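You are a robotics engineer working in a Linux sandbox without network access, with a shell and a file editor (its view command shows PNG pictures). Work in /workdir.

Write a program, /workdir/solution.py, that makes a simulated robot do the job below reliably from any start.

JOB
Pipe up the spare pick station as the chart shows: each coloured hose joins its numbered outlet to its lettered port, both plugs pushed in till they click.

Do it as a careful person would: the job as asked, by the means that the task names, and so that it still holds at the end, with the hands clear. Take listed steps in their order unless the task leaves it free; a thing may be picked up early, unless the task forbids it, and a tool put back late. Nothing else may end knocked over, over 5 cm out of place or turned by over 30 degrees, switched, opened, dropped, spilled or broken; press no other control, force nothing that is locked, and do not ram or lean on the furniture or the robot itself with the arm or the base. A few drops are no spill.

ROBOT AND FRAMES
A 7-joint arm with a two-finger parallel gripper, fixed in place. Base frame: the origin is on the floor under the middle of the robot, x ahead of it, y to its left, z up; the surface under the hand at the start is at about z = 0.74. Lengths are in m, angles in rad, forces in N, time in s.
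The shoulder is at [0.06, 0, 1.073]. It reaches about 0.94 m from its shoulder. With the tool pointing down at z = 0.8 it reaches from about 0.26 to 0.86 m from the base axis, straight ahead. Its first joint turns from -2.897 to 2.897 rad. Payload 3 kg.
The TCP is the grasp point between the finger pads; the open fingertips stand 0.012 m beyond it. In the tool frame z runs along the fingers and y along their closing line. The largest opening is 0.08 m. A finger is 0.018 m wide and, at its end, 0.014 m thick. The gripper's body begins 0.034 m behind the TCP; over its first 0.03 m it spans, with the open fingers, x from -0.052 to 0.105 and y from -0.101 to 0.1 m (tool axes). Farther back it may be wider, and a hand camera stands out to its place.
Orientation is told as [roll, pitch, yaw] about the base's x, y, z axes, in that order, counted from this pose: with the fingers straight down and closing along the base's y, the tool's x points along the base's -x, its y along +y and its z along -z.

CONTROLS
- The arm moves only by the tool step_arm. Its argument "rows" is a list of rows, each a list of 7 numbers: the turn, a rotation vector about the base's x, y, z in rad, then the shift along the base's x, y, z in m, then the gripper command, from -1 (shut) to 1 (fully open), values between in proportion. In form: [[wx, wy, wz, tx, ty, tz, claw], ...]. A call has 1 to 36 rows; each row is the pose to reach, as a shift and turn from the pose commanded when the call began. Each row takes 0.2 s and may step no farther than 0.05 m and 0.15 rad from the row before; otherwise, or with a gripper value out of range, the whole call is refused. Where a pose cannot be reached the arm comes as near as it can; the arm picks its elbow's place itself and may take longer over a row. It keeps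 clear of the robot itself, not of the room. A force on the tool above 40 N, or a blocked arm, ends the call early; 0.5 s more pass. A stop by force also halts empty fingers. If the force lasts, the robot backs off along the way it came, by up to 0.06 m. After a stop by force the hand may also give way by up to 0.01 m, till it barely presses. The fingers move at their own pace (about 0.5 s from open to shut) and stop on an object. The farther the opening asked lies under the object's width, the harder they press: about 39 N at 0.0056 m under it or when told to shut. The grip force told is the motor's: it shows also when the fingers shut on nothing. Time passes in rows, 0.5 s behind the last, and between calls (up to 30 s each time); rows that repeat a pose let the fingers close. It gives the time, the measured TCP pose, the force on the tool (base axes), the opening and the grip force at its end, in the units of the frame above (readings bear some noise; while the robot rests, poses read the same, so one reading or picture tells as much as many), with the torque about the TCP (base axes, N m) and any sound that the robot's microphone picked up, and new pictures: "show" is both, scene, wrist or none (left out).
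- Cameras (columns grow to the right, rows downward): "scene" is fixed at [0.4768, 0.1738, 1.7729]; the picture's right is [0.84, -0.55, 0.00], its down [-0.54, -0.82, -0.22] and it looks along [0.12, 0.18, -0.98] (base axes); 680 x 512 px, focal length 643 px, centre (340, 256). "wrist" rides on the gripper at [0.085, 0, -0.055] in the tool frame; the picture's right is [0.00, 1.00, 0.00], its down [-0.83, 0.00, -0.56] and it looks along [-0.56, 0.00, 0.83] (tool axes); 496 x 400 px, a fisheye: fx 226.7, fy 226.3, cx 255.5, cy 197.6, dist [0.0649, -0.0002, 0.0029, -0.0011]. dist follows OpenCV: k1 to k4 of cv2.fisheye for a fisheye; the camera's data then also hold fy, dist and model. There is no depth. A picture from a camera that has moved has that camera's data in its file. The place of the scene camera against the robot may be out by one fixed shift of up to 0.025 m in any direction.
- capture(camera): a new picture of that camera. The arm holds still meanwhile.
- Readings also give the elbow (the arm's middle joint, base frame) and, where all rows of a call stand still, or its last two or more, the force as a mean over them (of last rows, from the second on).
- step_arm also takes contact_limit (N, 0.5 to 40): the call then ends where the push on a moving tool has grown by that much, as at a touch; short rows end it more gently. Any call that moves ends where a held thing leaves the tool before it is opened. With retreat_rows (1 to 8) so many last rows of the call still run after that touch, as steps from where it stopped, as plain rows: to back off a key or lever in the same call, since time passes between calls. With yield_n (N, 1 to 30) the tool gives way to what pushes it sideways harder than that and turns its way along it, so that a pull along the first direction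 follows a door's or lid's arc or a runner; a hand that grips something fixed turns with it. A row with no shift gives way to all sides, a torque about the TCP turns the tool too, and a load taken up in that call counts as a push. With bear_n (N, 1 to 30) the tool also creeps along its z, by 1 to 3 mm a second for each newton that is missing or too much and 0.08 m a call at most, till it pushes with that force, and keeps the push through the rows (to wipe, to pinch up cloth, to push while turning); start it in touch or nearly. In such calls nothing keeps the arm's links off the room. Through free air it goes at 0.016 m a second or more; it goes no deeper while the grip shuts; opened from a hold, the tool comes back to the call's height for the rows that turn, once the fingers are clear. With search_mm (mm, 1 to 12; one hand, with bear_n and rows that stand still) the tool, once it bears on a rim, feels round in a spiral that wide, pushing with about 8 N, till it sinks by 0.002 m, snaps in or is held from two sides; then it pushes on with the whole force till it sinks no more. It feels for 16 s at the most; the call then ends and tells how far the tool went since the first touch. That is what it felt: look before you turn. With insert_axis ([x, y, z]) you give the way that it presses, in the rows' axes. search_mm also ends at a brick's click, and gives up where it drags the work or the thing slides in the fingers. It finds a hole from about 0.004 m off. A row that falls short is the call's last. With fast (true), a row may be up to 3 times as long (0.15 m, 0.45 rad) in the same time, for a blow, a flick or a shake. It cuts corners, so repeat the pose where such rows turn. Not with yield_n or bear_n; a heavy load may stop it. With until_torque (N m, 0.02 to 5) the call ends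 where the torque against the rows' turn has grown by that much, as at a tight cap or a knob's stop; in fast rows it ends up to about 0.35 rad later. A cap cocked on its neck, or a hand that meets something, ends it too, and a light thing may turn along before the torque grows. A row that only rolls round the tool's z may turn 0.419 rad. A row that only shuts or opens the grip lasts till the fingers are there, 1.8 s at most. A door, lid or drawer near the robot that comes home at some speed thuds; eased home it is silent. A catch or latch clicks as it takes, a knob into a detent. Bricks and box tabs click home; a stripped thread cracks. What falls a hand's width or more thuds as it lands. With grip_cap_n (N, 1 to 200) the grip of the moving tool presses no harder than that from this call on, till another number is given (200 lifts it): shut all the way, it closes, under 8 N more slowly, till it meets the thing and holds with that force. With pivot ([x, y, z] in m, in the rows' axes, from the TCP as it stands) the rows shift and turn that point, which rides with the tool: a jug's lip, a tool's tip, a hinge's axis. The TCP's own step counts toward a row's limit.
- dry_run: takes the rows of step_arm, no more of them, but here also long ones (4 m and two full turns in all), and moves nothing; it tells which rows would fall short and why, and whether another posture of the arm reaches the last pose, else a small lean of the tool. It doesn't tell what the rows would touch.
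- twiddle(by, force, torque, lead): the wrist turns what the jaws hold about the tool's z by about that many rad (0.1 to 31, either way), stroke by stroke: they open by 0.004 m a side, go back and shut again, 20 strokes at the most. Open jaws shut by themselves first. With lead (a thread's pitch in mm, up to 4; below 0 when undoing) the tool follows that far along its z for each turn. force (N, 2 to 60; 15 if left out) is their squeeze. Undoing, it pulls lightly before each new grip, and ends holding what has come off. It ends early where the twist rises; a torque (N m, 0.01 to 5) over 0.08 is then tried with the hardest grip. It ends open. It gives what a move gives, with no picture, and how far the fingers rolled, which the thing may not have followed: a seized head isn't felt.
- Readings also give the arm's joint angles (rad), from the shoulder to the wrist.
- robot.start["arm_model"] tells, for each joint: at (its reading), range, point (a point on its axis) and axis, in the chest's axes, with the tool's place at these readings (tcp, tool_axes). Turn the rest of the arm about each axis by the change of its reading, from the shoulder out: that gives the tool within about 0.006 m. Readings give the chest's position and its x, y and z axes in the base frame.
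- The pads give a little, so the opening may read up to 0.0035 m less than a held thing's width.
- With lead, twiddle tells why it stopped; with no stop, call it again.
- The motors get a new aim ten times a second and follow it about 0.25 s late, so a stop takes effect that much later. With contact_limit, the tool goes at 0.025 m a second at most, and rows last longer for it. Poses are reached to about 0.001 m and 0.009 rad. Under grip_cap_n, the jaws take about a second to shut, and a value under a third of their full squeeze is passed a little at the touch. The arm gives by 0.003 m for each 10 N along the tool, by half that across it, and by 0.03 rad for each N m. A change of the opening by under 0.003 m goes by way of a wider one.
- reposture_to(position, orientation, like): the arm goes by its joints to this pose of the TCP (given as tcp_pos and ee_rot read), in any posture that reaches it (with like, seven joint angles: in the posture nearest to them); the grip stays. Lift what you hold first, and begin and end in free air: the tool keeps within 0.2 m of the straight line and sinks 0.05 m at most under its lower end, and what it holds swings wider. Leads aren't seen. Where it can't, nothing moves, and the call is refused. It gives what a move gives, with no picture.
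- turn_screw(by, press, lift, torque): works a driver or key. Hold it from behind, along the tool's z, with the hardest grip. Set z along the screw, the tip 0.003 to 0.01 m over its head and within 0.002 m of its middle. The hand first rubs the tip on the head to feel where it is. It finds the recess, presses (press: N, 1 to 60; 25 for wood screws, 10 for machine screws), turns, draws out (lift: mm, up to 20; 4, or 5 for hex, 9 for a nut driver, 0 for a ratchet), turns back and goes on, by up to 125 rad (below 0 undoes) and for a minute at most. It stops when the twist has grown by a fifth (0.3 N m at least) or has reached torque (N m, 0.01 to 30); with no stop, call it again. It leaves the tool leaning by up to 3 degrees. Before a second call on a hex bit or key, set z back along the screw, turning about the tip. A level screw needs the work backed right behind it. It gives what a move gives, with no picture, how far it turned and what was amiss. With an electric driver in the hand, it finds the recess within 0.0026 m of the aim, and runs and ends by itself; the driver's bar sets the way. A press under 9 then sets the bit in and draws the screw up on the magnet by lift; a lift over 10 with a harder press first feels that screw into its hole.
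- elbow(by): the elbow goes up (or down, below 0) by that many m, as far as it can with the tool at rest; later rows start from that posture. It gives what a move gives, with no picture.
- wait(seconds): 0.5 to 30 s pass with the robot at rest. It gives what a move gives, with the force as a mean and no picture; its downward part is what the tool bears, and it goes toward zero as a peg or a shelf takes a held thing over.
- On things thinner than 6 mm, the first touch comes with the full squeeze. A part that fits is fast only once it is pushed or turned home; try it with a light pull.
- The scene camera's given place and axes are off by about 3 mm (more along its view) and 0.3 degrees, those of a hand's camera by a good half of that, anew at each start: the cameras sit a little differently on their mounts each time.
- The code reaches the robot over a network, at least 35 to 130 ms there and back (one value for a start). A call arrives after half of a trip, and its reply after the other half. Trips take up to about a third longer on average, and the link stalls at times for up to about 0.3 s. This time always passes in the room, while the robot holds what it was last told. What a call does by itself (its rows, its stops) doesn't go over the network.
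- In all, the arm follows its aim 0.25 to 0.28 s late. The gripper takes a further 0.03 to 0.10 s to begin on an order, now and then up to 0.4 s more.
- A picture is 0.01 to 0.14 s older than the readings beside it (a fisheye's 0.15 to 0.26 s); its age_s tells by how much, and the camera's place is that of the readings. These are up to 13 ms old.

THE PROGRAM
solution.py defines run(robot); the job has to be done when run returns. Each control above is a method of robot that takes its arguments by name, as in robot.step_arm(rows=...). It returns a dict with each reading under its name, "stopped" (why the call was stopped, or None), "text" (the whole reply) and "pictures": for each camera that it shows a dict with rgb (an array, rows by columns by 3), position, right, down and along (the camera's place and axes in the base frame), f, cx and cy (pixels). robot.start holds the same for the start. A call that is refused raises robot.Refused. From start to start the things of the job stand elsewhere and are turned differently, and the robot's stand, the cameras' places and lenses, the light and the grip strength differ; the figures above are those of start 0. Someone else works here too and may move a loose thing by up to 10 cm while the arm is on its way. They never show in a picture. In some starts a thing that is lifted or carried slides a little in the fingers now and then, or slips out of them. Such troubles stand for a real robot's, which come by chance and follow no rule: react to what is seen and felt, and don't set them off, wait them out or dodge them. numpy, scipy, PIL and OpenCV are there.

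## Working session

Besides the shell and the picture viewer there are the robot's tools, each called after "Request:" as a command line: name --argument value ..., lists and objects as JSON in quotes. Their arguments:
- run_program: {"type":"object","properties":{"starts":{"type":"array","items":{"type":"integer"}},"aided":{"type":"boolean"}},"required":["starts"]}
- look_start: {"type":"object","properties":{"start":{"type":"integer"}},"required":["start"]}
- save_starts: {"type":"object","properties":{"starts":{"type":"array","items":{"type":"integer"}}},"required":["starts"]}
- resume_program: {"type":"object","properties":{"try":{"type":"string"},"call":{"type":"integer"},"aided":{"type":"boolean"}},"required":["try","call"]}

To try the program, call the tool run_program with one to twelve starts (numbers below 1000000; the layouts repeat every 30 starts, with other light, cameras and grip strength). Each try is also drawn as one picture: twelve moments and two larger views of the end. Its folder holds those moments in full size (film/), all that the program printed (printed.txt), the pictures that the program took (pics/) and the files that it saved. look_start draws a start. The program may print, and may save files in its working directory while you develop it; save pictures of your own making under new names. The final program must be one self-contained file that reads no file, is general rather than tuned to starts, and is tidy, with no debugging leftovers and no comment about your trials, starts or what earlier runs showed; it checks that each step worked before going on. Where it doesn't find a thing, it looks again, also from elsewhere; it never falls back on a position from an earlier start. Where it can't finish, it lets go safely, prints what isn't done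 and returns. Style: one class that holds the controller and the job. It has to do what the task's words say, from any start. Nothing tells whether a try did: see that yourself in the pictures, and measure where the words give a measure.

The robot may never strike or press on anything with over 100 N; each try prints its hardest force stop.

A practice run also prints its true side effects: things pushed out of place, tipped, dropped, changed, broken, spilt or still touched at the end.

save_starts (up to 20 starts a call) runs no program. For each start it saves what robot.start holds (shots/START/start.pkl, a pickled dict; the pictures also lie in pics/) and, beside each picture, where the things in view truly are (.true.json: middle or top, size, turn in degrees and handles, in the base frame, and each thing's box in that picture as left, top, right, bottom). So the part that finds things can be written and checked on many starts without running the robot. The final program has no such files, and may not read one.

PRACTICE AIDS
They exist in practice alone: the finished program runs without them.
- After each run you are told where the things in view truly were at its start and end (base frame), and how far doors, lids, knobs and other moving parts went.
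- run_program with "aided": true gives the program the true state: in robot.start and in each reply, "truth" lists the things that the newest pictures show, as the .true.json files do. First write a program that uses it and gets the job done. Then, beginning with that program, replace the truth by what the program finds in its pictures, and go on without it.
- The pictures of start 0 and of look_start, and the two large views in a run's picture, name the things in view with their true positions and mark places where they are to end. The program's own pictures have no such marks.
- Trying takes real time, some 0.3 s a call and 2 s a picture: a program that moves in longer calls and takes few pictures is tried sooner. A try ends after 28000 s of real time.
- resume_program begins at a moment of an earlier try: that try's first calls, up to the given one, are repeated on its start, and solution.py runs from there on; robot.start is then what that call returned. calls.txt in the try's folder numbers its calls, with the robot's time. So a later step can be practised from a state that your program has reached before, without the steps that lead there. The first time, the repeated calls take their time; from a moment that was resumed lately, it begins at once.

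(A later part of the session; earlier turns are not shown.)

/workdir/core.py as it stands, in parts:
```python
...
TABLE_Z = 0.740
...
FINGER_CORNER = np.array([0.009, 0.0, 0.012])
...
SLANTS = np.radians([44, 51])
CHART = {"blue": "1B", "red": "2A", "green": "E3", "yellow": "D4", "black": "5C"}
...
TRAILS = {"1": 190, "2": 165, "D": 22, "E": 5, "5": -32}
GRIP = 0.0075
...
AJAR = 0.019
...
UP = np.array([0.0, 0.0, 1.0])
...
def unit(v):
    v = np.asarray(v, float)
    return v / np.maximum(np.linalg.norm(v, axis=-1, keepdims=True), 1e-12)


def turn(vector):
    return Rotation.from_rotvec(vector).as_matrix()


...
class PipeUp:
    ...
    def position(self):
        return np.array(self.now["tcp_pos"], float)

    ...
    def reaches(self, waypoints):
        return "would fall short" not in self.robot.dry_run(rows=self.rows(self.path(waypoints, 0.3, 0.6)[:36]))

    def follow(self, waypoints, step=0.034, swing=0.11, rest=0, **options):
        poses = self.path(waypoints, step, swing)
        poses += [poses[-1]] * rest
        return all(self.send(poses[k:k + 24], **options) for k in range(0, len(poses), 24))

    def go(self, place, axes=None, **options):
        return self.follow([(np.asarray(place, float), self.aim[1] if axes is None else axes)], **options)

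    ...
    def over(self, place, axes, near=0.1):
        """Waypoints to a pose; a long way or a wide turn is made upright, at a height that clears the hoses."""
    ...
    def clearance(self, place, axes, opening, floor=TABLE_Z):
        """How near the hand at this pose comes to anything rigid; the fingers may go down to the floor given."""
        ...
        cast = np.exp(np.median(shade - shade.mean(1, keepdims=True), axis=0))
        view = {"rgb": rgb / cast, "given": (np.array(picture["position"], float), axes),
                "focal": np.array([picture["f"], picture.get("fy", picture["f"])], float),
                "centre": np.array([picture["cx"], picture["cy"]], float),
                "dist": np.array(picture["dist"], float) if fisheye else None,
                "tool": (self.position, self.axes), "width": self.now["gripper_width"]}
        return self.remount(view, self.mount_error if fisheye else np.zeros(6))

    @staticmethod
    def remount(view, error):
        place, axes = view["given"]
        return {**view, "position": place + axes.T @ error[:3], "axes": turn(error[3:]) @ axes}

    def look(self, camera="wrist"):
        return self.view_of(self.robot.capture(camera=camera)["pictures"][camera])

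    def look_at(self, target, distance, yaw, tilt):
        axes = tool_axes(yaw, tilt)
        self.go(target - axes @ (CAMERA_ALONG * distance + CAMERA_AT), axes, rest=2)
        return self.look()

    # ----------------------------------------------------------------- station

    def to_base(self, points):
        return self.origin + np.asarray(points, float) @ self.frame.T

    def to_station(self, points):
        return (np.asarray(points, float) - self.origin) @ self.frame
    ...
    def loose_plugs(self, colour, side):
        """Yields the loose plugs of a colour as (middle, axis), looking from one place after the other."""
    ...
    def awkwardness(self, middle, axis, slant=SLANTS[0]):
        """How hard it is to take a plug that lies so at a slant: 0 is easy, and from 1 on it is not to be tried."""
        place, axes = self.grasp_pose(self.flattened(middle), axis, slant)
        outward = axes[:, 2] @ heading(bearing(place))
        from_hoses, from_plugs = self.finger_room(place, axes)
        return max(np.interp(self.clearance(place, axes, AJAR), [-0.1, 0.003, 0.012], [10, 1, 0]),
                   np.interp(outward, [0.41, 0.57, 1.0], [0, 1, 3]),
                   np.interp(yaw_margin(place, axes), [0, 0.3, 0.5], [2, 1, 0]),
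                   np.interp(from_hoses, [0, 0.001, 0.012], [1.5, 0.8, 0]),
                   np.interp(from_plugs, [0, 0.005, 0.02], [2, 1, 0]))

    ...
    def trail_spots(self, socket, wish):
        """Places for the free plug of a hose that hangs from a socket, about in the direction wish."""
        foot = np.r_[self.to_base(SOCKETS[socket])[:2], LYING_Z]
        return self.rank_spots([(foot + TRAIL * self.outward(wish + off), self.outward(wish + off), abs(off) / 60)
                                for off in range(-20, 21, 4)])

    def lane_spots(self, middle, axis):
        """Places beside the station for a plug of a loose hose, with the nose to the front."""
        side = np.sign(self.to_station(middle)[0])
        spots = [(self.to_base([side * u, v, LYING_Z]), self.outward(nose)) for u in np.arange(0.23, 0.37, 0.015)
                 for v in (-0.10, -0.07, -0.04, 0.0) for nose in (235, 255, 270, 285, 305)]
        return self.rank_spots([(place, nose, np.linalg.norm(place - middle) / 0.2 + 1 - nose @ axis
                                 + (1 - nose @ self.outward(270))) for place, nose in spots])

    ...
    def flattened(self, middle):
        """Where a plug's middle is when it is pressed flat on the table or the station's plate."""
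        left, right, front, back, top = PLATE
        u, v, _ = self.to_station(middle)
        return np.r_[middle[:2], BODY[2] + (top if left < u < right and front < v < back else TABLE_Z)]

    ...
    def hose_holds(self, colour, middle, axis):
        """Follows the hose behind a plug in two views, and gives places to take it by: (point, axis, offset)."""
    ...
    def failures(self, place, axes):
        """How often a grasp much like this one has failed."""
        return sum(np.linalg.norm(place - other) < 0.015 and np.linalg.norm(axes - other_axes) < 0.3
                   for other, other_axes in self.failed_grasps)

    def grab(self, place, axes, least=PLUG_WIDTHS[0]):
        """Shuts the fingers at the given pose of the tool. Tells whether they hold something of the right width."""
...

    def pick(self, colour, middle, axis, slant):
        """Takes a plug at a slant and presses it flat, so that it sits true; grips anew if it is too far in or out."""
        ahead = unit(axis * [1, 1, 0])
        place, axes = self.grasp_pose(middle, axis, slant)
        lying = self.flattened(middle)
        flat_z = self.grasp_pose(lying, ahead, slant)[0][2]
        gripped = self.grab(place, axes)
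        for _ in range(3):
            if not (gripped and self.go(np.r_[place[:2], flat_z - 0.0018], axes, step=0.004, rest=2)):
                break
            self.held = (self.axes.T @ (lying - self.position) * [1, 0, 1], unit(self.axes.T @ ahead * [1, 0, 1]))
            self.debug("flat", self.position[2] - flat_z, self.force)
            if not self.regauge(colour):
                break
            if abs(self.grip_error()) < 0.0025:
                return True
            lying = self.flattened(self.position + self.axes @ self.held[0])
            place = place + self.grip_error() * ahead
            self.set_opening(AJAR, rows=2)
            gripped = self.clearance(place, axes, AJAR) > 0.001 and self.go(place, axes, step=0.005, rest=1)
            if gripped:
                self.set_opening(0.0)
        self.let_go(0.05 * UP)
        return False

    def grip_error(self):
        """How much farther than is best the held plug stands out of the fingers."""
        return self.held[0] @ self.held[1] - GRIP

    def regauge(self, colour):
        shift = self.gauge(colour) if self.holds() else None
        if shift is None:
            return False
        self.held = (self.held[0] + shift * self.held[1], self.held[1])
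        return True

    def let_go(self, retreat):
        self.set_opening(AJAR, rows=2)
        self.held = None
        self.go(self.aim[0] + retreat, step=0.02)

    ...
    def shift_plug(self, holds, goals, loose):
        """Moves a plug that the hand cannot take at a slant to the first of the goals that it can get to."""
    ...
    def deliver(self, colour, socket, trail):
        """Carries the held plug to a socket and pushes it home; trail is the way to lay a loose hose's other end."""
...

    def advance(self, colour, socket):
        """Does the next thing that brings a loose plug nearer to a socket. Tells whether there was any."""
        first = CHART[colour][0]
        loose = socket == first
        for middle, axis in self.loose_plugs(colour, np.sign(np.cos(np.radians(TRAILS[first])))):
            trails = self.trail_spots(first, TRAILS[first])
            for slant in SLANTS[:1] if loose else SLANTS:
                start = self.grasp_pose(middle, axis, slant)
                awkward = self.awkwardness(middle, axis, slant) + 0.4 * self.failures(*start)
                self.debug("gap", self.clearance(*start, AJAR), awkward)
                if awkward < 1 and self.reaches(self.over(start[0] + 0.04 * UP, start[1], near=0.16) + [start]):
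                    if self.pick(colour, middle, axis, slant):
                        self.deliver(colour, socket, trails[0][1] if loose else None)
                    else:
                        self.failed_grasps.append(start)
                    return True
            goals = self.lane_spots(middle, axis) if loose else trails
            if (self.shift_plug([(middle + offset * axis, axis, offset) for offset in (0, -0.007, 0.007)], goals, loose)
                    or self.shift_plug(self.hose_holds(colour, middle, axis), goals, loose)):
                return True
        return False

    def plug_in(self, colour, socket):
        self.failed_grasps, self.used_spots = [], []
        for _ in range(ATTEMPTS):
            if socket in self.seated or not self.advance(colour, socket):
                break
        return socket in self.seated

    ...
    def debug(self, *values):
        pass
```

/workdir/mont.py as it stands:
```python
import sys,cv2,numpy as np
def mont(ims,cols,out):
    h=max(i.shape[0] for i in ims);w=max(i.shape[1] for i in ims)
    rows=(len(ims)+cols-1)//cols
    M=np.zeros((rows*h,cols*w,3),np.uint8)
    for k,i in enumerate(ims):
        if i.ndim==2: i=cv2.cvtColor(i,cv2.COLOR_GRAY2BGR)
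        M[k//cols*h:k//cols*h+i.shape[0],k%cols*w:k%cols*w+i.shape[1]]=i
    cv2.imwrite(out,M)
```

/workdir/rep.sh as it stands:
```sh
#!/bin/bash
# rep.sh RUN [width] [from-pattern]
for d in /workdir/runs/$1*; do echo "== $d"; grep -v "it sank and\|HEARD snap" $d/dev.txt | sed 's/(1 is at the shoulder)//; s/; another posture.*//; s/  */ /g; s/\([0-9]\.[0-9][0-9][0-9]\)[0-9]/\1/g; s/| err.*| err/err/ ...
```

```bash
cd /workdir; cat show.py idx.py tilt.py; diff <(sed -n '/def grasp_pose/,/def close_views/p;/    def pick/,/def grip_error/p' core_v3.py) /dev/null | cut -c3- | head -70
```

```text
import sys,pickle,cv2,glob
from mont import mont
# show.py run cam cols crop(x0,y0,x1,y1) scale [idx...]
run=glob.glob('runs/%s*'%sys.argv[1])[0]
L=[p for p in pickle.load(open(run+'/log.pkl','rb')) if p['cam']==sys.argv[2]]
cols=int(sys.argv[3]); x0,y0,x1,y1=map(int,sys.argv[4].split(',')); sc=float(sys.argv[5])
idx=[int(x) for x in sys.argv[6:]] or range(len(L))
ims=[]
for k in idx:
    i=cv2.resize(cv2.cvtColor(L[k]['rgb'].astype('uint8'),cv2.COLOR_RGB2BGR)[y0:y1,x0:x1],None,fx=sc,fy=sc,interpolation=cv2.INTER_CUBIC)
    cv2.putText(i,'%d %s'%(k,L[k].get('tag','')),(4,16),0,0.55,(0,255,255),1); ims.append(i)
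mont(ims,cols,'v/%s.png'%('a' if sys.argv[2]=='scene' else 'b')); print(len(L))
import pickle,sys,glob
L=pickle.load(open(glob.glob('/workdir/runs/%s*'%sys.argv[1])[0]+'/log.pkl','rb'))
print(' '.join('%d:%s'%(k,p['tag'].replace(' ','')) for k,p in enumerate([p for p in L if p['cam']==sys.argv[2]]) if float(sys.argv[3])<p['t']<float(sys.argv[4])))
import re,glob,sys
for f in sorted(glob.glob('/workdir/runs/%s*/dev.txt'%sys.argv[1])):
    o=[];prev=None;pitch=None
    for l in open(f):
        if '=====' in l: s=l.split()[-1]
        if ' measure ' in l:
            p=re.findall(r'pitch (\S+) lk (\S+)',l); pitch=p[1][0]
        if ' lean ' in l: prev='lean'; ln=l.split()[2:]
        m=re.search(r'true shift \[(.*)\] w \S+ tilt (\d+)',l)
        if m and prev=='lean': o.append('%s(%s):p%.0f t%s e%s '%(s,'/'.join(x[:3] for x in ln),float(pitch),m[2],m[1].split()[2])); prev=None
        if ' insert ' in l and o: o[-1]+=l.split()[-1][0]
        if ' shove ' in l and o and o[-1][-1]!='S': o[-1]+='S'
    print(f.split('/')[-2],' | '.join(o))
333d0
    def grasp_pose(middle, axis, slant, flip=False):
        """The tool's pose on a lying plug, with the fingers at the angle slant to the way its nose points."""
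        top = unit(UP - axis * axis[2])
        z = np.cos(slant) * axis - np.sin(slant) * top
        x = (np.sin(slant) * axis + np.cos(slant) * top) * (-1 if flip else 1)
        place = middle - GRIP * np.cos(slant) / np.cos(SLANT) * axis + (0.012 * np.sin(slant) + 0.009 * abs(np.cos(slant)) - 0.005) * top
        place[2] = max(place[2], TABLE_Z + 0.001 + 0.012 * abs(z[2]) + 0.009 * abs(x[2]))
        return place, np.column_stack([x, np.cross(z, x), z])

    def measure(self, colour, middle, axis):
        """Looks at a plug from close by, from two sides. Gives its pose, or None if it is not there."""
        axes = upright(middle, tool_axes(np.arctan2(axis[1], axis[0]) + np.pi, 0), CRUISE_Z)[1] @ turn([0, 0.26, 0])
        ahead = unit(axes[:, 0] * [1, 1, 0])
        self.opening = AJAR
        views = []
        for sideways in (0.055, -0.055):
            stand = np.r_[middle[:2], max(middle[2] + 0.08, 0.845)] - 0.01 * ahead + sideways * axes[:, 1]
            stands = [stand + back * (0.5 * UP - self.outward(90)) for back in np.arange(0, 0.2, 0.02)]
            stand = next((stand for stand in stands if self.clearance(stand, axes, AJAR) > 0.008), stands[-1])
            self.follow(self.over(stand, axes, near=0.16), rest=1)
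            views.append(self.look())
        flat = self.fit_plug(views, colour, middle, axis, keep_height=True)
        free = self.fit_plug(views, colour, flat[0], flat[1])
        self.debug("measure", colour, flat, free)
        lifted = (free[0][2] > LYING_Z + 0.0025 or abs(free[1][2]) > 0.16) and free[2] > flat[2]
        middle, axis, likeness = free if lifted else flat
        middle[2] = max(middle[2], TABLE_Z + NOSE[2] - 0.02 * axis[2])
        return (middle, axis) if likeness > 0.8 else None

    def gauge(self, colour):
        """How far the held plug has slid along its axis, by the ends of its coloured body; None if it isn't seen."""
        view = self.look()
        middle, axis = self.position + self.axes @ self.held[0], self.axes @ self.held[1]
        cell = 0.00025
        lengths = np.arange(-0.030, 0.030, cell)
        facing = unit(view["position"] - middle)
        strip = sample(view, grid(middle + 0.005 * facing, self.axes[:, 1], axis, np.arange(-8, 9) * 0.0004, lengths))
        if colour == "black":
            cover = -np.log(strip.mean((1, 2)) + 8)
        else:
            cover = paint(strip, colour, cell).mean(1)
        ends = np.repeat([-1, 1, 0, 1, -1], [16, 16, 48, 16, 16]) / 32
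        score = np.correlate(cover, ends)
        k = score.argmax()
        shift = lengths[k] + (len(ends) - 1) / 2 * cell
        self.debug("gauge", colour, shift, score[k])
        return shift if score[k] > 0.15 else None

    def holds(self):
        return 0.008 < self.now["gripper_width"] < 0.0135

    def grab(self, middle, axis, place, axes):
        """Shuts the fingers on a plug, at the given pose of the tool."""
        self.opening = AJAR
        if (self.follow(self.over(place + 0.04 * UP, axes, near=0.16))
                and self.follow([(place + 0.005 * UP, axes), (place, axes)], step=0.012, rest=1)
                and self.position[2] < place[2] + 0.004 and self.shut(middle, axis)):
            return True
        self.failed_grasps.append((place, axes))
        return False

    def shut(self, middle, axis):
        self.set_opening(0.0)
        self.held = (self.axes.T @ (middle - self.position) * [1, 0, 1], unit(self.axes.T @ axis * [1, 0, 1]))
        return self.holds()

    def pick(self, colour, middle, axis):
    def pick(self, colour, middle, axis):
        """Takes a plug at a slant, and grips it anew if it sits too far in or out."""
```

```bash
cd /workdir; python3 tilt.py 027; python3 tilt.py 029; for d in runs/027* runs/028* runs/029*; do echo $d $(awk '/=====/{s=$4; n=0} /plugs/{ if(n==0 && (s=="A"||s=="B"||s=="3"||s=="4"||s=="C")) {sub(/.*\(\(/,""); sub(/\)\).*/,""); printf "%s:%s ",s,$0}; n++}' $d/dev.txt | sed 's/  */ /g; s/0\././g'); done
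```

```text
027_start0 1(45):p-2 t3 e0.3 0 | 2(45):p-2 t5 e-1.2 0 | A(315):p-20 t10 e5.2 0 | B(315):p-14 t2 e0.3 0 | D(285):p-6 t1 e1. 0 | E(300):p-6 t1 e0.2 0 | 3(35):p-2 t8 e-1.9 0
027_start12 1(45):p-2 t0 e1.4 0 | 2(45):p-2 t1 e0.9 0 | A(320):p-32 t13 e5.2  | A(320):p-15 t2 e-0.8 0 | B(315):p-18 t4 e-0.4 0 | D(290):p-4 t3 e0.4 0 | E(300):p-8 t2 e0.3 0 | 3(45):p-1 t0 e-0.4 0 | 4(45):p-4 t1 e0.5 0 | 5(45):p4 t0 e0.6 0
027_start3 1(45):p-3 t3 e0.7 0 | 2(45):p-2 t1 e0.7 0 | A(320):p-21 t3 e0.8 0 | B(315):p-15 t1 e-0.4 0 | D(285):p-4 t1 e1.2 0 | E(300):p0 t1 e0.6 0 | 3(45):p-1 t6 e-1.1 0 | 4(45):p-3 t3 e0.8 0 | 5(45):p5 t1 e0.2 0
027_start8 1(45):p-2 t2 e0.6 0 | 2(45):p-1 t2 e0.5 0 | A(320):p-20 t6 e1.3 0S | B(315):p-15 t3 e1.6 0 | D(285):p-6 t3 e1.7 0 | E(300):p-2 t3 e1. 0 | 3(45):p-3 t0 e1.2 0 | 4(45):p-10 t8 e1. 0 | 5(45):p4 t1 e1.5 0
029_start0 1(45/1):p-2 t3 e0.1 i | 2(45/0):p-3 t7 e-0.7 i
029_start21 1(45/1):p-2 t1 e-0. i | 2(45/0):p-2 t2 e0.7 i
029_start26 1(45/1):p-1 t1 e1.1 i | 2(45/1):p-4 t7 e-0.5 rri
029_start8 1(45/1):p-4 t2 e0.5 i | 2(45/1):p-2 t1 e1. i | A(320/0):p-8 t0 e0.6 i | B(315/0):p-11 t4 e0.1 ri | D(285/1):p-3 t1 e0.4 ri | E(300/1):p1 t3 e0.8 i | 3(45/0):p-2 t1 e1. i | 4(45/0):p-3 t1 e-0.4 i | 5(45/0):p-1 t0 e0.2 i | C(285/0):p-0 t1 e0.4 i
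runs/027_start0 A:[-.221 .062] [-.655 .756] B:[-.283 -.027] [-.993 -.119] 3:[ .174 -.126] [ .844 -.537] 4:[ .183 -.076] [ .157 -.988]
runs/027_start12 A:[-.252 .032] [-.97 .242] B:[-.273 .013] [-.998 -.056] 3:[ .215 -.068] [ .694 -.72 ] 4:[.185 .003] [ .663 -.749] C: 747.4 plugs black .2400 .0300 ()
runs/027_start3 A:[-.238 .064] [-.773 .634] B:[-.256 .06 ] [-.706 .708] 3:[ .18 -.116] [ .903 -.43 ] 4:[ .189 -.021] [ .472 -.882]) ([.178 .356] [ .991 -.136] C: 72.3 plugs black .2400 .0300 ()
runs/027_start8 A:[-.239 .001] [-.973 .233] B:[-.259 -.008] [-.932 .364] 3:[ .193 -.037] [ .581 -.814] 4:[.185 .04 ] [ .835 -.551] C:[.21 .012] [.861 .508]
runs/028_start0 3:[ .254 -.042] [ .831 -.556] 4:[.243 .01 ] [ .895 -.445]
runs/028_start21 3:[ .282 -.037] [ .855 -.518] 4:[.212 .104] [.982 .188] C: 382.1 plugs black .2400 .0300 ()
runs/028_start26 3:[.265 .019] [ .999 -.032] 4:[.228 .095] [.947 .322]
runs/028_start8 3:[.264 .009] [ .984 -.177] 4:[.24 .05] [ .99 -.144] C:[ .213 -.082] [ .925 -.379]
runs/029_start0 A:[-.241 .083] [-.811 .586]
runs/029_start21 A:[-.226 .132] [-.716 .698]
runs/029_start26 A:[-.254 .029] [-.953 .303]
runs/029_start8 A:[-.228 .099] [-.831 .556] B:[-.253 -.034] [-.997 -.072] 3:[ .221 -.089] [ .443 -.897] 4:[.242 .024] [ .964 -.267] C:[ .216 -.033] [.958 .287]
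```

```bash
cd /workdir; awk '$1>205 && $1<228' runs/029_start26/calls_dev.txt | cut -c1-150; echo; awk '$1>287 && $1<308' runs/029_start8/calls_dev.txt | cut -c1-150
```

```text
 205.2 5 [-0.245 -0.033  0.842] F [0.06, 0.12, -0.11] w 0.0187 q [0.98 0.35 0.08 2.29 0.5  0.46 1.51] {}
 208.0 5 [-0.239  0.02   0.803] F [0.0, 0.13, 0.1] w 0.0187 q [0.58 0.59 0.44 2.12 1.31 0.34 0.89] {}
 209.8 6 [-0.24   0.022  0.761] F [-1.7, 0.2, 0.6] w 0.0187 q [0.58 0.71 0.45 2.06 1.34 0.31 0.8 ] {}
 211.2 3 [-0.24   0.022  0.761] F [-0.14, 0.04, 0.09] w 0.0102 q [0.58 0.71 0.45 2.06 1.34 0.31 0.8 ] {}
 212.6 4 [-0.24   0.022  0.76 ] F [-0.88, 0.15, 13.39] w 0.0102 q [0.59 0.71 0.44 2.06 1.39 0.31 0.76] {}
 214.9 2 [-0.239  0.022  0.76 ] F [0.11, -0.02, 0.07] w 0.0194 q [0.59 0.71 0.44 2.06 1.39 0.31 0.76] {}
 216.1 3 [-0.234  0.016  0.755] F [-0.7, 2.0, 3.9] w 0.0194 q [0.58 0.71 0.43 2.07 1.39 0.31 0.75] {}
 217.5 3 [-0.233  0.016  0.754] F [-0.44, 0.89, 3.12] w 0.0108 q [0.59 0.71 0.43 2.07 1.37 0.31 0.76] {}
 218.9 4 [-0.233  0.016  0.754] F [-4.01, -2.56, 20.2] w 0.0108 q [0.58 0.71 0.43 2.07 1.38 0.31 0.76] {}
 220.7 2 [-0.233  0.016  0.754] F [-0.21, -0.1, 0.7] w 0.0188 q [0.58 0.71 0.43 2.07 1.37 0.31 0.76] {}
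 221.9 3 [-0.228  0.014  0.754] F [-1.9, 1.6, 2.3] w 0.0183 q [0.57 0.7  0.43 2.08 1.38 0.32 0.75] {}
 223.3 3 [-0.227  0.015  0.755] F [-0.61, 1.5, 2.8] w 0.0106 q [0.57 0.7  0.43 2.08 1.38 0.33 0.75] {}
 224.7 4 [-0.227  0.015  0.754] F [-4.36, -2.97, 20.61] w 0.0106 q [0.56 0.71 0.43 2.08 1.38 0.33 0.74] {}
 226.9 2 [-0.227  0.015  0.755] F [0.12, -0.01, 0.74] w 0.0185 q [0.56 0.7  0.43 2.08 1.38 0.32 0.74] {}
 227.9 2 [-0.227  0.015  0.755] F [-0.05, -0.04, 0.07] w 0.0185 q [0.56 0.7  0.43 2.08 1.38 0.32 0.74] {}

 287.4 5 [-0.247  0.004  0.845] F [0.5, 0.9, -0.1] w 0.0193 q [0.42 0.09 0.52 2.71 0.67 0.31 1.34] {}
 289.5 6 [-0.236  0.056  0.802] F [0.3, -0.3, 1.1] w 0.0193 q [0.14 0.42 0.59 2.48 1.52 0.53 0.44] {}
 291.1 5 [-0.237  0.055  0.762] F [1.1, -0.6, -0.1] w 0.0193 q [0.16 0.56 0.56 2.41 1.58 0.48 0.32] {}
 292.4 3 [-0.237  0.055  0.762] F [-0.13, -0.05, 1.31] w 0.0096 q [0.16 0.56 0.56 2.42 1.57 0.48 0.32] {}
 293.8 4 [-0.237  0.056  0.762] F [-2.0, -0.86, 26.55] w 0.0095 q [0.16 0.56 0.56 2.41 1.57 0.49 0.32] {}
 296.6 2 [-0.236  0.056  0.764] F [0.05, 0.16, 0.02] w 0.0192 q [0.15 0.55 0.56 2.42 1.57 0.49 0.32] {}
 297.8 3 [-0.235  0.053  0.755] F [-2.7, 9.0, 17.3] w 0.0192 q [0.16 0.58 0.56 2.41 1.57 0.48 0.3 ] {}
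 299.1 3 [-0.234  0.054  0.755] F [-2.66, 9.96, 16.29] w 0.0109 q [0.16 0.58 0.56 2.41 1.58 0.48 0.31] {}
 300.5 4 [-0.234  0.054  0.755] F [-4.83, 9.52, 35.61] w 0.0109 q [0.16 0.58 0.55 2.41 1.58 0.48 0.3 ] {}
 303.0 2 [-0.234  0.054  0.755] F [-0.15, 0.31, 0.53] w 0.0187 q [0.16 0.58 0.56 2.41 1.58 0.48 0.3 ] {}
 304.4 4 [-0.234  0.052  0.755] F [-10.5, 32.1, 20.9] w 0.0185 q [0.16 0.57 0.55 2.41 1.56 0.48 0.3 ] {}
 305.2 3 [-0.227  0.049  0.755] F [-10.36, 29.2, 24.14] w 0.0104 q [0.16 0.56 0.55 2.42 1.57 0.47 0.31] {}
 306.6 4 [-0.23   0.049  0.757] F [-4.61, 5.59, 7.26] w 0.0103 q [0.15 0.56 0.55 2.42 1.56 0.5  0.3 ] {}
```

```bash
cd /workdir; grep -h -A14 "^time_s\|^Moved\|^Done\|^[A-Za-z]" runs/029_start0/calls_dev.txt | grep -v "^ *[0-9]" | head -30 | cut -c1-400; sed -n '/^ *214/,+3p' runs/029_start26/calls.txt | head; grep -n "21[0-9]\.[0-9]" runs/029_start26/calls.txt | head -20 | cut -c1-250
```

```text
time_s: 192.3
tcp_pos: [0.5995, 0.3911, 0.8184]
ee_rot: [0.002, -0.764, -3.14]
ft_force: [0.2, -0.5, 0.1]
mean force: [-0.24, -0.05, -0.16]
torque: [-0.03, 0.0, 0.02]
gripper_width: 0.0192
grasp_force: 0.1
joint angles: [0.417, 1.393, 0.311, 0.485, 0.087, 1.937, -2.559]
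elbow: [0.3482, 0.1557, 1.0517]
joints allow a turn about the tool's z of: [4.712, -1.047]
chest position: [0.0, 0.0001, 1.0731]
chest axes: [[1.0, 0.0, 0.0], [0.0, 1.0, 0.0], [0.0, 0.0, 1.0]]
--
time_s: 551.0
tcp_pos: [0.4466, 0.4945, 0.7575]
ee_rot: [0.009, 0.77, -1.002]
ft_force: [-0.3, 0.7, 0.9]
mean force: [-0.15, -0.2, 1.32]
torque: [-0.08, -0.1, -0.01]
gripper_width: 0.0187
grasp_force: 0.0
joint angles: [0.747, 0.77, 0.033, 1.85, 1.229, 0.782, 0.745]
elbow: [0.2632, 0.1911, 1.2426]
joints allow a turn about the tool's z of: [1.222, -5.76]
chest position: [0.0, 0.0003, 1.0728]
chest axes: [[1.0, 0.0, 0.0], [0.0, 1.0, 0.0], [0.0, 0.0, 1.0]]
stops so far: 1, the hardest at 40 N
time_s: 557.3
tcp_pos: [0.4484, 0.4912, 0.757]
214 344.7 s step_arm
215 345.9 s step_arm
216 346.6 s step_arm
217 348.8 s step_arm
125:125 211.2 s step_arm
126:126 212.6 s step_arm
127:127 212.7 s capture
128:128 214.1 s step_arm
129:129 214.9 s step_arm
130:130 216.1 s step_arm
131:131 217.5 s step_arm
132:132 218.9 s step_arm
133:133 218.9 s capture
```

```bash
cd /workdir
cat > t_ih.py <<'E'
import pickle,glob,numpy as np,cv2
from core import *
cases=[]
for d in sorted(glob.glob('runs/02[4-9]*')):
    try: L=pickle.load(open(d+'/log.pkl','rb'))
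    except Exception: continue
    for p in L:
        if p['cam']=='wrist' and p['tag'].startswith('gauge') and p['held'] is not None and p['tool'][0][2]>0.82:
            pos,ax=p['tool']; m=pos+ax@p['held'][0]
            T=[t for t in p['truth'] if t['name'].endswith('hose plug')]
            if not T: continue
            t=min(T,key=lambda t:np.linalg.norm(t['centre']-m))
            if np.linalg.norm(t['centre']-m)>0.02: continue
            cases.append(dict(run=d,view=p,t=t))
pickle.dump(cases,open('ih_cases.pkl','wb'))
print(len(cases)); print(cases[0]['t'])
for k,c in enumerate(cases):
    p=c['view'];t=c['t']
    if t.get('tilt',0)>=7 or t['name'].startswith('black'): print(k,c['run'][5:],t['name'][:6],t.get('tilt'),end=' | ')
E
python3 t_ih.py
```

```text
131
{'name': 'blue hose plug', 'centre': [0.563, 0.42, 0.866], 'size': [0.012, 0.012, 0.039], 'yaw': -67.0, 'tilt': 1, 'foot_top_z': [0.847, 0.886]}
1 024_start0 red ho 8 | 3 024_start21 red ho 8 | 11 025_start8 yellow 16 | 12 025_start8 black  1 | 15 026_start0 red ho 11 | 29 026_start8 blue h 7 | 34 027_start0 red ho 10 | 35 027_start0 red ho 12 | 39 027_start0 green  8 | 42 027_start12 red ho 13 | 43 027_start12 red ho 16 | 50 027_start12 black  0 | 60 027_start3 black  1 | 61 027_start3 black  1 | 72 027_start8 yellow 8 | 73 027_start8 black  1 | 74 027_start8 black  5 | 80 028_start21 green  11 | 82 028_start21 yellow 13 | 83 028_start21 black  5 | 84 028_start21 black  6 | 85 028_start21 black  18 | 86 028_start21 black  28 | 87 028_start21 black  30 | 88 028_start21 black  37 | 89 028_start21 black  38 | 90 028_start21 black  38 | 91 028_start21 black  38 | 92 028_start21 black  42 | 95 028_start26 green  18 | 96 028_start26 green  25 | 97 028_start26 green  31 | 98 028_start26 green  32 | 99 028_start26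 green  33 | 100 028_start26 green  34 | 101 028_start26 green  33 | 102 028_start26 green  33 | 103 028_start26 green  33 | 104 028_start26 green  33 | 105 028_start26 green  33 | 106 028_start26 green  55 | 107 028_start26 green  11 | 108 028_start26 green  11 | 109 028_start26 yellow 7 | 114 028_start8 black  0 | 116 029_start0 red ho 7 | 120 029_start26 red ho 7 | 129 029_start8 black  0 | 130 029_start8 black  1 | 
```

```bash
cd /workdir; cat > t_ihv.py <<'E'
import pickle,sys,cv2,numpy as np
from mont import mont
C=pickle.load(open('ih_cases.pkl','rb'))
ims=[]
for k in map(int,sys.argv[1:]):
    c=C[k]; i=cv2.cvtColor(c['view']['rgb'],cv2.COLOR_RGB2BGR)[110:270,205:305]
    i=cv2.resize(i,None,fx=3,fy=3,interpolation=cv2.INTER_CUBIC)
    cv2.putText(i,'%d t%s'%(k,c['t']['tilt']),(4,16),0,0.55,(0,255,255),1); ims.append(i)
mont(ims,4,'v/b.png')
E
python3 t_ihv.py 41 42 34 45 80 95 130 85
```

```text
(no output)
```

View /workdir/v/b.png

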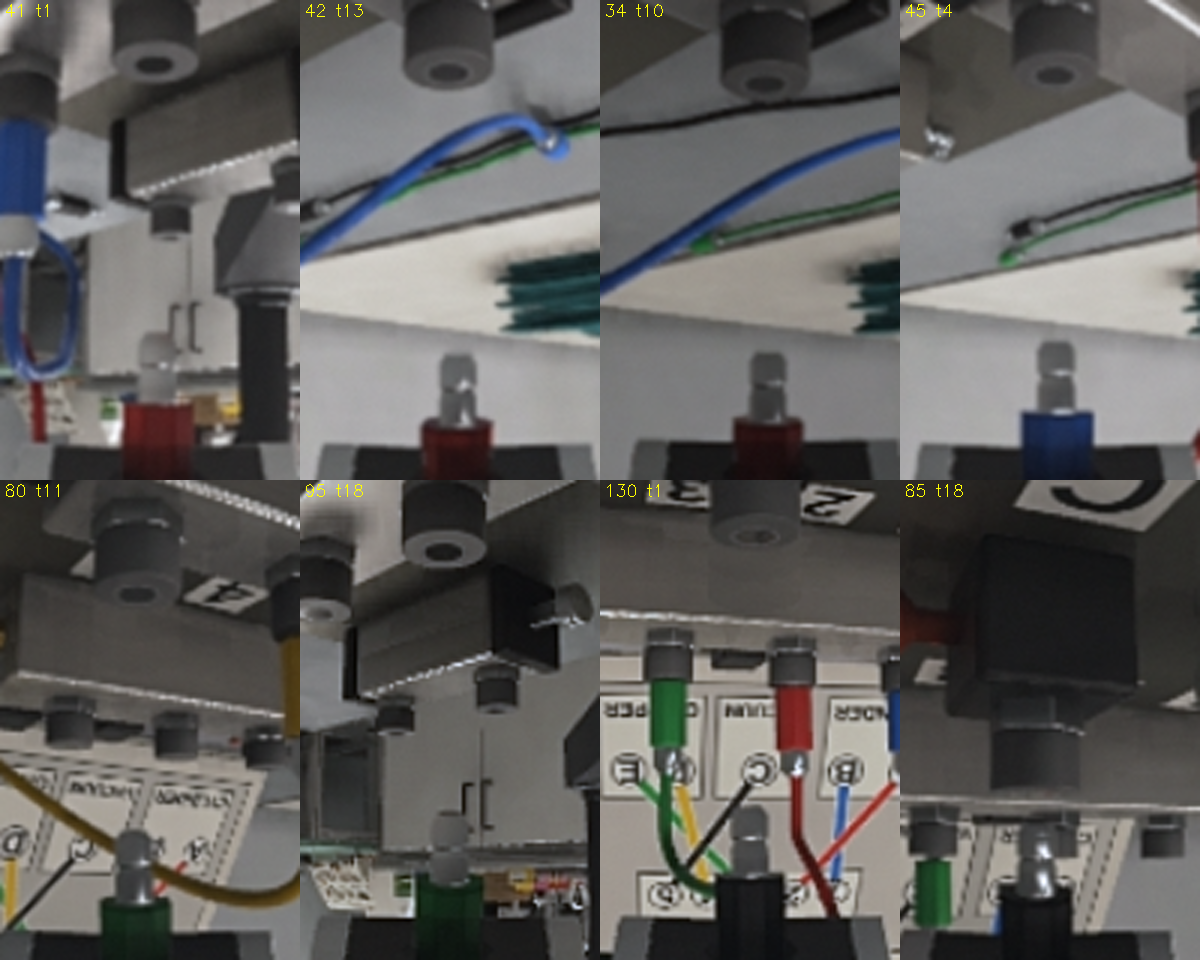

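```bash
cd /workdir; cp core.py core_v4.py; python3 - <<'E'
import re
s=open('core.py').read()
def rep(a,b,n=1):
    global s
    assert s.count(a)>=1,a
    if n==1: assert s.count(a)==1,(s.count(a),a)
    s=s.replace(a,b)
def between(a,b,new):
    global s
    i=s.index(a); j=s.index(b,i); s=s[:i]+new+s[j:]
between('''    @staticmethod
    def grasp_pose''','''    def close_views''','''    @staticmethod
    def grasp_pose(middle, axis, slant, flip=False):
        """The tool's pose on a lying plug, with the fingers at the angle slant to the way its nose points."""
        top = unit(UP - axis * axis[2])
        z = np.cos(slant) * axis - np.sin(slant) * top
        x = (np.sin(slant) * axis + np.cos(slant) * top) * (-1 if flip else 1)
        lowest = FINGER_CORNER @ abs(np.array([x, 0 * x, z]) @ np.column_stack([top, UP]))
        place = middle - GRIP * np.cos(slant) / np.cos(SLANTS[0]) * axis + (lowest[0] - 0.005) * top
        place[2] = max(place[2], TABLE_Z + 0.0004 + lowest[1])
        return place, np.column_stack([x, np.cross(z, x), z])

''')
rep('self.grasp_pose(self.flattened(middle), axis, slant)','self.grasp_pose(middle, axis, slant)')
between('''    def pick(self''','''    def grip_error''','''    def pick(self, colour, middle, axis, slant):
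        """Takes a plug at a slant, and grips it anew if it sits too far in or out. One that lies flat is pressed true."""
        for _ in range(3):
            place, axes = self.grasp_pose(middle, axis, slant)
            if not self.grab(place, axes):
                break
            flat = axis[2] == 0 and self.go(place - 0.0018 * UP, axes, rest=2)
            self.debug("flat", flat, self.position[2] - place[2], self.force)
            self.held = (self.axes.T @ (middle - self.position) * [1, 0, 1], unit(self.axes.T @ axis * [1, 0, 1]))
            self.go(place + 0.002 * UP, axes)
            if not self.regauge(colour):
                break
            if abs(self.grip_error()) < (0.0025 if flat else 0.0035):
                return True
            middle = middle + self.grip_error() * unit(axis * [1, 1, 0])
            self.let_go(0.02 * UP)
        self.let_go(0.05 * UP)
        return False

''')
between('''    def advance(self''','''    def plug_in''','''    def slanted_grasps(self, middle, axis, loose):
        """The ways to take a plug for plugging, the best first: (middle, axis, slant). The fingers may turn it a little."""
        slants = SLANTS[:1] if loose else SLANTS[::-1] if axis[2] < 0 else SLANTS
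        options = []
        for (rank, slant), skew in itertools.product(enumerate(slants), (0, -0.13, 0.13, -0.26, 0.26, -0.38, 0.38)):
            turned = turn(skew * UP) @ axis
            turned[2] = axis[2]
            way = middle + 0.005 * (turned - axis), turned, slant
            awkward = self.awkwardness(*way) + 0.4 * self.failures(*self.grasp_pose(*way))
            if awkward < 1:
                options.append((awkward + 0.3 * rank + 2 * abs(skew), way))
        self.debug("ways", [round(option[0], 2) for option in options])
        return [way for _, way in sorted(options, key=lambda option: option[0])]

    def advance(self, colour, socket):
        """Does the next thing that brings a loose plug nearer to a socket. Tells whether there was any."""
        first = CHART[colour][0]
        loose = socket == first
        for middle, axis in self.loose_plugs(colour, np.sign(np.cos(np.radians(TRAILS[first])))):
            trails = self.trail_spots(first, TRAILS[first])
            for way in self.slanted_grasps(middle, axis, loose):
                start = self.grasp_pose(*way)
                if self.reaches(self.over(start[0] + 0.04 * UP, start[1], near=0.16) + [start]):
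                    self.debug("way", np.degrees(way[2]), np.degrees(np.cross(axis, way[1])[2]), self.clearance(*start, AJAR))
                    if self.pick(colour, *way):
                        self.deliver(colour, socket, trails[0][1] if loose else None)
                    else:
                        self.failed_grasps.append(start)
                    return True
            goals = self.lane_spots(middle, axis) if loose else trails
            if (self.shift_plug([(middle + offset * axis, axis, offset) for offset in (0, -0.007, 0.007)], goals, loose)
                    or self.shift_plug(self.hose_holds(colour, middle, axis), goals, loose)):
                return True
        return False

''')
rep('''        middle, axis, likeness = free if lifted else flat
''','''        middle, axis, likeness = free if lifted else (flat[0], unit(flat[1] * [1, 1, 0]), flat[2])
''')
rep('''        if (self.follow(self.over(place + 0.04 * UP, axes, near=0.16))
''','''        height = 0.02 if np.linalg.norm(self.aim[0] - place) < 0.04 else 0.04
        if (self.follow(self.over(place + height * UP, axes, near=0.16))
''')
open('core.py','w').write(s)
E
grep -n "flattened\|PLATE" core.py; python3 -c "
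import core,numpy as np
print(core.PipeUp.grasp_pose(np.array([0,0,.746]),np.array([1.,0,0]),np.radians(44))[0])"
```

```text
22:PLATE = (-0.165, 0.165, -0.103, 0.106, 0.750)
24:    PLATE, (-0.370, 0.900, -0.165, 0.600, TABLE_Z),
[-0.0075      0.          0.75580996]
```

Request:
run_program --starts '[0,21,26,12]' --aided true

```text
start 0: the program ran to its end; ended at 825 s after 657 calls; force stops 0; side effects: none; picture: runs/030_start0/film.png
truly, at the start (base frame, m): blue air hose middle [0.406, 0.483, 0.745]; blue hose plug middle [0.499, 0.589, 0.746], turned -42.0 degrees; blue hose plug middle [0.332, 0.363, 0.746], turned -29.0 degrees; red air hose middle [0.821, 0.116, 0.743]; red hose plug middle [0.902, 0.232, 0.746], turned -37.0 degrees; red hose plug middle [0.733, 0.005, 0.746], turned -37.0 degrees; green air hose middle [0.384, 0.62, 0.743]; green hose plug middle [0.488, 0.716, 0.746], turned -45.0 degrees; green hose plug middle [0.287, 0.517, 0.746], turned -45.0 degrees; yellow air hose middle [0.749, 0.232, 0.743]; yellow hose plug middle [0.816, 0.357, 0.746], turned -30.0 degrees; yellow hose plug middle [0.673, 0.112, 0.746], turned -30.0 degrees; black air hose middle [0.459, 0.516, 0.743]; black hose plug middle [0.593, 0.562, 0.746], turned -67.0 degrees; black hose plug middle [0.326, 0.466, 0.746], turned -71.0 degrees
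truly, at the end (base frame, m): blue air hose middle [0.497, 0.401, 0.856]; blue hose plug middle [0.493, 0.345, 0.806], turned -112.0 degrees; blue hose plug middle [0.56, 0.419, 0.808], turned 113.0 degrees; red air hose middle [0.523, 0.389, 0.877]; red hose plug middle [0.455, 0.384, 0.806], turned -111.0 degrees; red hose plug middle [0.589, 0.391, 0.808], turned 111.0 degrees; green air hose middle [0.591, 0.294, 0.845]; green hose plug middle [0.617, 0.363, 0.808], turned 12.0 degrees; green hose plug middle [0.624, 0.215, 0.803], turned 8.0 degrees; yellow air hose middle [0.606, 0.313, 0.845]; yellow hose plug middle [0.645, 0.335, 0.808], turned -94.0 degrees; yellow hose plug middle [0.596, 0.242, 0.802], turned -2.0 degrees; black air hose middle [0.613, 0.239, 0.825]; black hose plug middle [0.593, 0.134, 0.753], turned -159.0 degrees; black hose plug middle [0.673, 0.306, 0.808], turned 88.0 degrees; piping chart middle [0.773, 0.636, 0.873], turned -45.0 degrees

start 21: the program ran to its end; ended at 704 s after 437 calls; force stops 1, the hardest at 40 N; side effects: none; picture: runs/030_start21/film.png
truly, at the start (base frame, m): blue air hose middle [0.396, 0.422, 0.743]; blue hose plug middle [0.498, 0.52, 0.746], turned -43.0 degrees; blue hose plug middle [0.302, 0.316, 0.746], turned -43.0 degrees; red air hose middle [0.794, 0.11, 0.743]; red hose plug middle [0.916, 0.182, 0.746], turned -62.0 degrees; red hose plug middle [0.667, 0.048, 0.746], turned -62.0 degrees; green air hose middle [0.453, 0.492, 0.744]; green hose plug middle [0.548, 0.597, 0.746], turned -41.0 degrees; green hose plug middle [0.373, 0.377, 0.746], turned -33.0 degrees; yellow air hose middle [0.688, 0.128, 0.743]; yellow hose plug middle [0.763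, 0.248, 0.746], turned -34.0 degrees; yellow hose plug middle [0.606, 0.013, 0.746], turned -34.0 degrees; black air hose middle [0.412, 0.516, 0.743]; black hose plug middle [0.512, 0.617, 0.746], turned -43.0 degrees; black hose plug middle [0.319, 0.409, 0.746], turned -43.0 degrees
truly, at the end (base frame, m): blue air hose middle [0.44, 0.333, 0.869]; blue hose plug middle [0.423, 0.274, 0.806], turned -127.0 degrees; blue hose plug middle [0.49, 0.349, 0.809], turned 112.0 degrees; red air hose middle [0.446, 0.336, 0.872]; red hose plug middle [0.384, 0.314, 0.806], turned -150.0 degrees; red hose plug middle [0.518, 0.32, 0.808], turned 113.0 degrees; green air hose middle [0.522, 0.221, 0.85]; green hose plug middle [0.546, 0.292, 0.809], turned -23.0 degrees; green hose plug middle [0.554, 0.143, 0.802], turned 142.0 degrees; yellow air hose middle [0.549, 0.235, 0.875]; yellow hose plug middle [0.575, 0.264, 0.808], turned -24.0 degrees; yellow hose plug middle [0.525, 0.172, 0.802], turned -8.0 degrees; black air hose middle [0.535, 0.214, 0.872]; black hose plug middle [0.476, 0.222, 0.8], turned 153.0 degrees; black hose plug middle [0.603, 0.236, 0.808], turned 114.0 degrees

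start 26: the program ran to its end; ended at 619 s after 387 calls; force stops 0; side effects: none; picture: runs/030_start26/film.png
truly, at the start (base frame, m): blue air hose middle [0.44, 0.578, 0.743]; blue hose plug middle [0.554, 0.662, 0.746], turned -52.0 degrees; blue hose plug middle [0.332, 0.487, 0.746], turned -52.0 degrees; red air hose middle [0.753, 0.16, 0.743]; red hose plug middle [0.843, 0.269, 0.746], turned -42.0 degrees; red hose plug middle [0.656, 0.057, 0.746], turned -42.0 degrees; green air hose middle [0.405, 0.651, 0.743]; green hose plug middle [0.536, 0.706, 0.746], turned -64.0 degrees; green hose plug middle [0.277, 0.592, 0.746], turned -68.0 degrees; yellow air hose middle [0.7, 0.218, 0.743]; yellow hose plug middle [0.786, 0.33, 0.746], turned -40.0 degrees; yellow hose plug middle [0.606, 0.112, 0.746], turned -40.0 degrees; black air hose middle [0.314, 0.571, 0.743]; black hose plug middle [0.434, 0.645, 0.746], turned -57.0 degrees; black hose plug middle [0.196, 0.492, 0.746], turned -60.0 degrees; control box middle [0.788, -0.081, 0.765], turned -48.0 degrees
truly, at the end (base frame, m): blue air hose middle [0.434, 0.399, 0.862]; blue hose plug middle [0.423, 0.345, 0.807], turned -154.0 degrees; blue hose plug middle [0.49, 0.419, 0.808], turned 111.0 degrees; red air hose middle [0.453, 0.4, 0.874]; red hose plug middle [0.384, 0.384, 0.806], turned -149.0 degrees; red hose plug middle [0.518, 0.391, 0.808], turned 112.0 degrees; green air hose middle [0.518, 0.287, 0.829]; green hose plug middle [0.546, 0.362, 0.808], turned 23.0 degrees; green hose plug middle [0.553, 0.215, 0.802], turned 10.0 degrees; yellow air hose middle [0.545, 0.306, 0.874]; yellow hose plug middle [0.574, 0.334, 0.808], turned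 -69.0 degrees; yellow hose plug middle [0.525, 0.243, 0.802], turned -7.0 degrees; black air hose middle [0.539, 0.326, 0.866]; black hose plug middle [0.476, 0.293, 0.8], turned 133.0 degrees; black hose plug middle [0.603, 0.306, 0.808], turned 113.0 degrees

start 12: the program ran to its end; ended at 672 s after 419 calls; force stops 0; side effects: none; picture: runs/030_start12/film.png
truly, at the start (base frame, m): blue air hose middle [0.255, 0.399, 0.743]; blue hose plug middle [0.358, 0.497, 0.746], turned -44.0 degrees; blue hose plug middle [0.159, 0.295, 0.746], turned -45.0 degrees; red air hose middle [0.69, 0.089, 0.743]; red hose plug middle [0.811, 0.163, 0.746], turned -61.0 degrees; red hose plug middle [0.564, 0.024, 0.746], turned -61.0 degrees; green air hose middle [0.255, 0.517, 0.743]; green hose plug middle [0.348, 0.624, 0.746], turned -39.0 degrees; green hose plug middle [0.169, 0.404, 0.746], turned -39.0 degrees; yellow air hose middle [0.591, 0.123, 0.743]; yellow hose plug middle [0.685, 0.229, 0.746], turned -44.0 degrees; yellow hose plug middle [0.49, 0.024, 0.746], turned -44.0 degrees; black air hose middle [0.237, 0.439, 0.743]; black hose plug middle [0.333, 0.543, 0.746], turned -41.0 degrees; black hose plug middle [0.148, 0.329, 0.746], turned -41.0 degrees; piping chart middle [0.67, 0.463, 0.873], turned -44.0 degrees
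truly, at the end (base frame, m): blue air hose middle [0.321, 0.295, 0.857]; blue hose plug middle [0.317, 0.239, 0.806], turned -114.0 degrees; blue hose plug middle [0.384, 0.313, 0.808], turned 114.0 degrees; red air hose middle [0.342, 0.302, 0.873]; red hose plug middle [0.278, 0.279, 0.806], turned -152.0 degrees; red hose plug middle [0.412, 0.285, 0.808], turned 112.0 degrees; green air hose middle [0.418, 0.188, 0.852]; green hose plug middle [0.44, 0.257, 0.808], turned 23.0 degrees; green hose plug middle [0.448, 0.109, 0.802], turned 8.0 degrees; yellow air hose middle [0.447, 0.2, 0.874]; yellow hose plug middle [0.469, 0.229, 0.809], turned -52.0 degrees; yellow hose plug middle [0.42, 0.137, 0.802], turned -5.0 degrees; black air hose middle [0.426, 0.18, 0.869]; black hose plug middle [0.37, 0.186, 0.8], turned 129.0 degrees; black hose plug middle [0.497, 0.2, 0.808], turned 112.0 degrees
```

```bash
cd /workdir; cp core.py core_v5.py; python3 tilt.py 030; ./rep.sh 030_start0 150 "black 5" | grep -v " pull \| flat " | cut -c1-170 | awk '$2=="dry"{n++;next} {if(n)printf "(dry x%d) ",n; n=0; print}' | head -75; grep -n STOP -B6 -A3 runs/030_start21/dev.txt | cut -c1-150
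```

```text
030_start0 1(45/1):p-3 t7 e-0. i | 2(45/0):p-3 t2 e0.4 iS | A(320/0):p-19 t11 e0. rrrriS | B(315/0):p-14 t0 e1.8 i | D(290/1):p-4 t2 e0.9 i | E(300/1):p-1 t4 e0.4 i | 3(35/0):p-0 t2 e0.6 i | 4(20/0):p-1 t1 e0.2 i | 5(20/0):p-2 t6 e0.3 i
030_start12 1(45/1):p-1 t2 e0.6 i | 2(45/1):p-3 t2 e0.6 i | A(320/0):p-27 t4 e1.5 i | B(315/0):p-14 t1 e-0. i | D(285/1):p-4 t4 e0.6 i | E(300/1):p-0 t1 e1.4 i | 3(45/0):p-16 t3 e-0.1 i | 4(45/0):p0 t1 e0.5 i | 5(45/1):p-2 t2 e1. i | C(285/0):p2 t1 e0.9 i
030_start21 1(45/1):p-2 t7 e-0.2 i | 2(45/0):p-3 t2 e0.7 i | A(320/0):p-19 t1 e0.9 i | B(315/0):p-15 t1 e-0.1 i | D(285/1):p-5 t4 e0.2 i | E(300/1):p9 t7 e-1. i | 3(45/0):p-0 t1 e0.5 i | 4(45/0):p-0 t2 e0.4 i | 5(45/0):p-2 t9 e-0.2 rri | C(270/0):p-27 t1 e-0. i
030_start26 1(45/1):p-2 t1 e1. i | 2(45/1):p-4 t1 e1.1 i | A(320/0):p-31 t2 e0.4 i | B(315/0):p-17 t1 e0.2 i | D(285/1):p-6 t2 e1. i | E(300/1):p-2 t3 e0.1 i | 3(45/0):p-3 t1 e0.9 i | 4(45/0):p-3 t0 e1.2 i | 5(45/0):p-2 t9 e0.1 rri | C(290/0):p-24 t2 e0.9 i
== /workdir/runs/030_start0
 701.8 ===== black 5
 705.8 plugs black .240 .030 ()
 716.9 plugs black -.240 .030 (([-.278 -.082] [-.498 -.867]))
 726.0 measure black err [ 1.2 .5 -1.3] yaw -1.1 z .744 pitch -2.0 lk 1.06
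 726.0 ways (0.930 .620 .700 .700 .940 .940)
 726.0 way 44.000 7.427 .008
 733.3 gauge black -.000 .713 true shift [-2.1 . .2] w .010 tilt 90
(dry x29)  733.3 lean 20 0
 749.6 gauge black -.001 .874 true shift [-.8 .3 .3] w .010 tilt 6
 759.4 press 3/2.5[-1 2 2] 6/3.6[-1 0 5] 8/5.2[-1 -1 7] 11/6.1[-2 -2 11] 14/7.0[-2 -3 15] 18/11.3[-2 2 14]snap
 761.6 insert 5 .000 .000 in
 764.8 SHORT .027 .009 [ .26 1.4 .1 .45 .4 1.86 -2.38] 
 768.0 ===== black C
 771.0 plugs black .240 .030 ()
 781.3 plugs black -.240 .030 ()
 793.0 plugs black .100 .130 ()
 799.4 plugs black .200 -.080 (([ .144 -.131] [-.964 .266]))
 812.6 measure black err [ -1.1 3.4 -13. ] yaw 7.1 z .738 pitch 33.9 lk .27
 818.9 plugs black -.200 -.080 ()
 824.1 plugs black -.100 .130 ()
 824.1 seated 12ABDE345
82- 340.7 plugs green 0.2400 0.0300 ()
83- 350.7 plugs green -0.2400 0.0300 (([-0.229  0.223] [0.137 0.991]) ([-0.181 -0.039] [ 0.583 -0.812]))
84- 361.1 measure green | err [ 1.5 -0.   0.2] yaw -0.2 z 0.7462 pitch 0.0 lk 0.96 | err [ 1.4 -0.   0.1] yaw 0.1 z 0.7462 pitch -2.6 lk 0.96
85- 361.1 ways ()
86- 366.0 hose ([-0.201 -0.009  0.741] [-0.22   0.015  0.74 ] [-0.236  0.04   0.74 ] [-0.244  0.069  0.74 ])
87- 366.0 shift [-0.26 -0.1 ] [ 0.259 -0.966] 90.0000 (False 0) -0.0470 3 0.0101 0.1824
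88: 369.9    STOP stopped in row 6: the force on the tool passed its limit at 40 N (the readings are from after the stop); the c
89- 378.3 plugs green 0.2400 0.0300 ()
90- 388.3 plugs green -0.2400 0.0300 (([-0.229  0.222] [0.155 0.988]) ([-0.182 -0.039] [ 0.554 -0.833]))
91- 398.6 measure green | err [ 1.7 -0.2  0.2] yaw -0.3 z 0.7462 pitch 0.0 lk 0.95 | err [ 1.3 -0.1 -1.2] yaw -0.3 z 0.7448 pitch 0.1 lk 0.96
```

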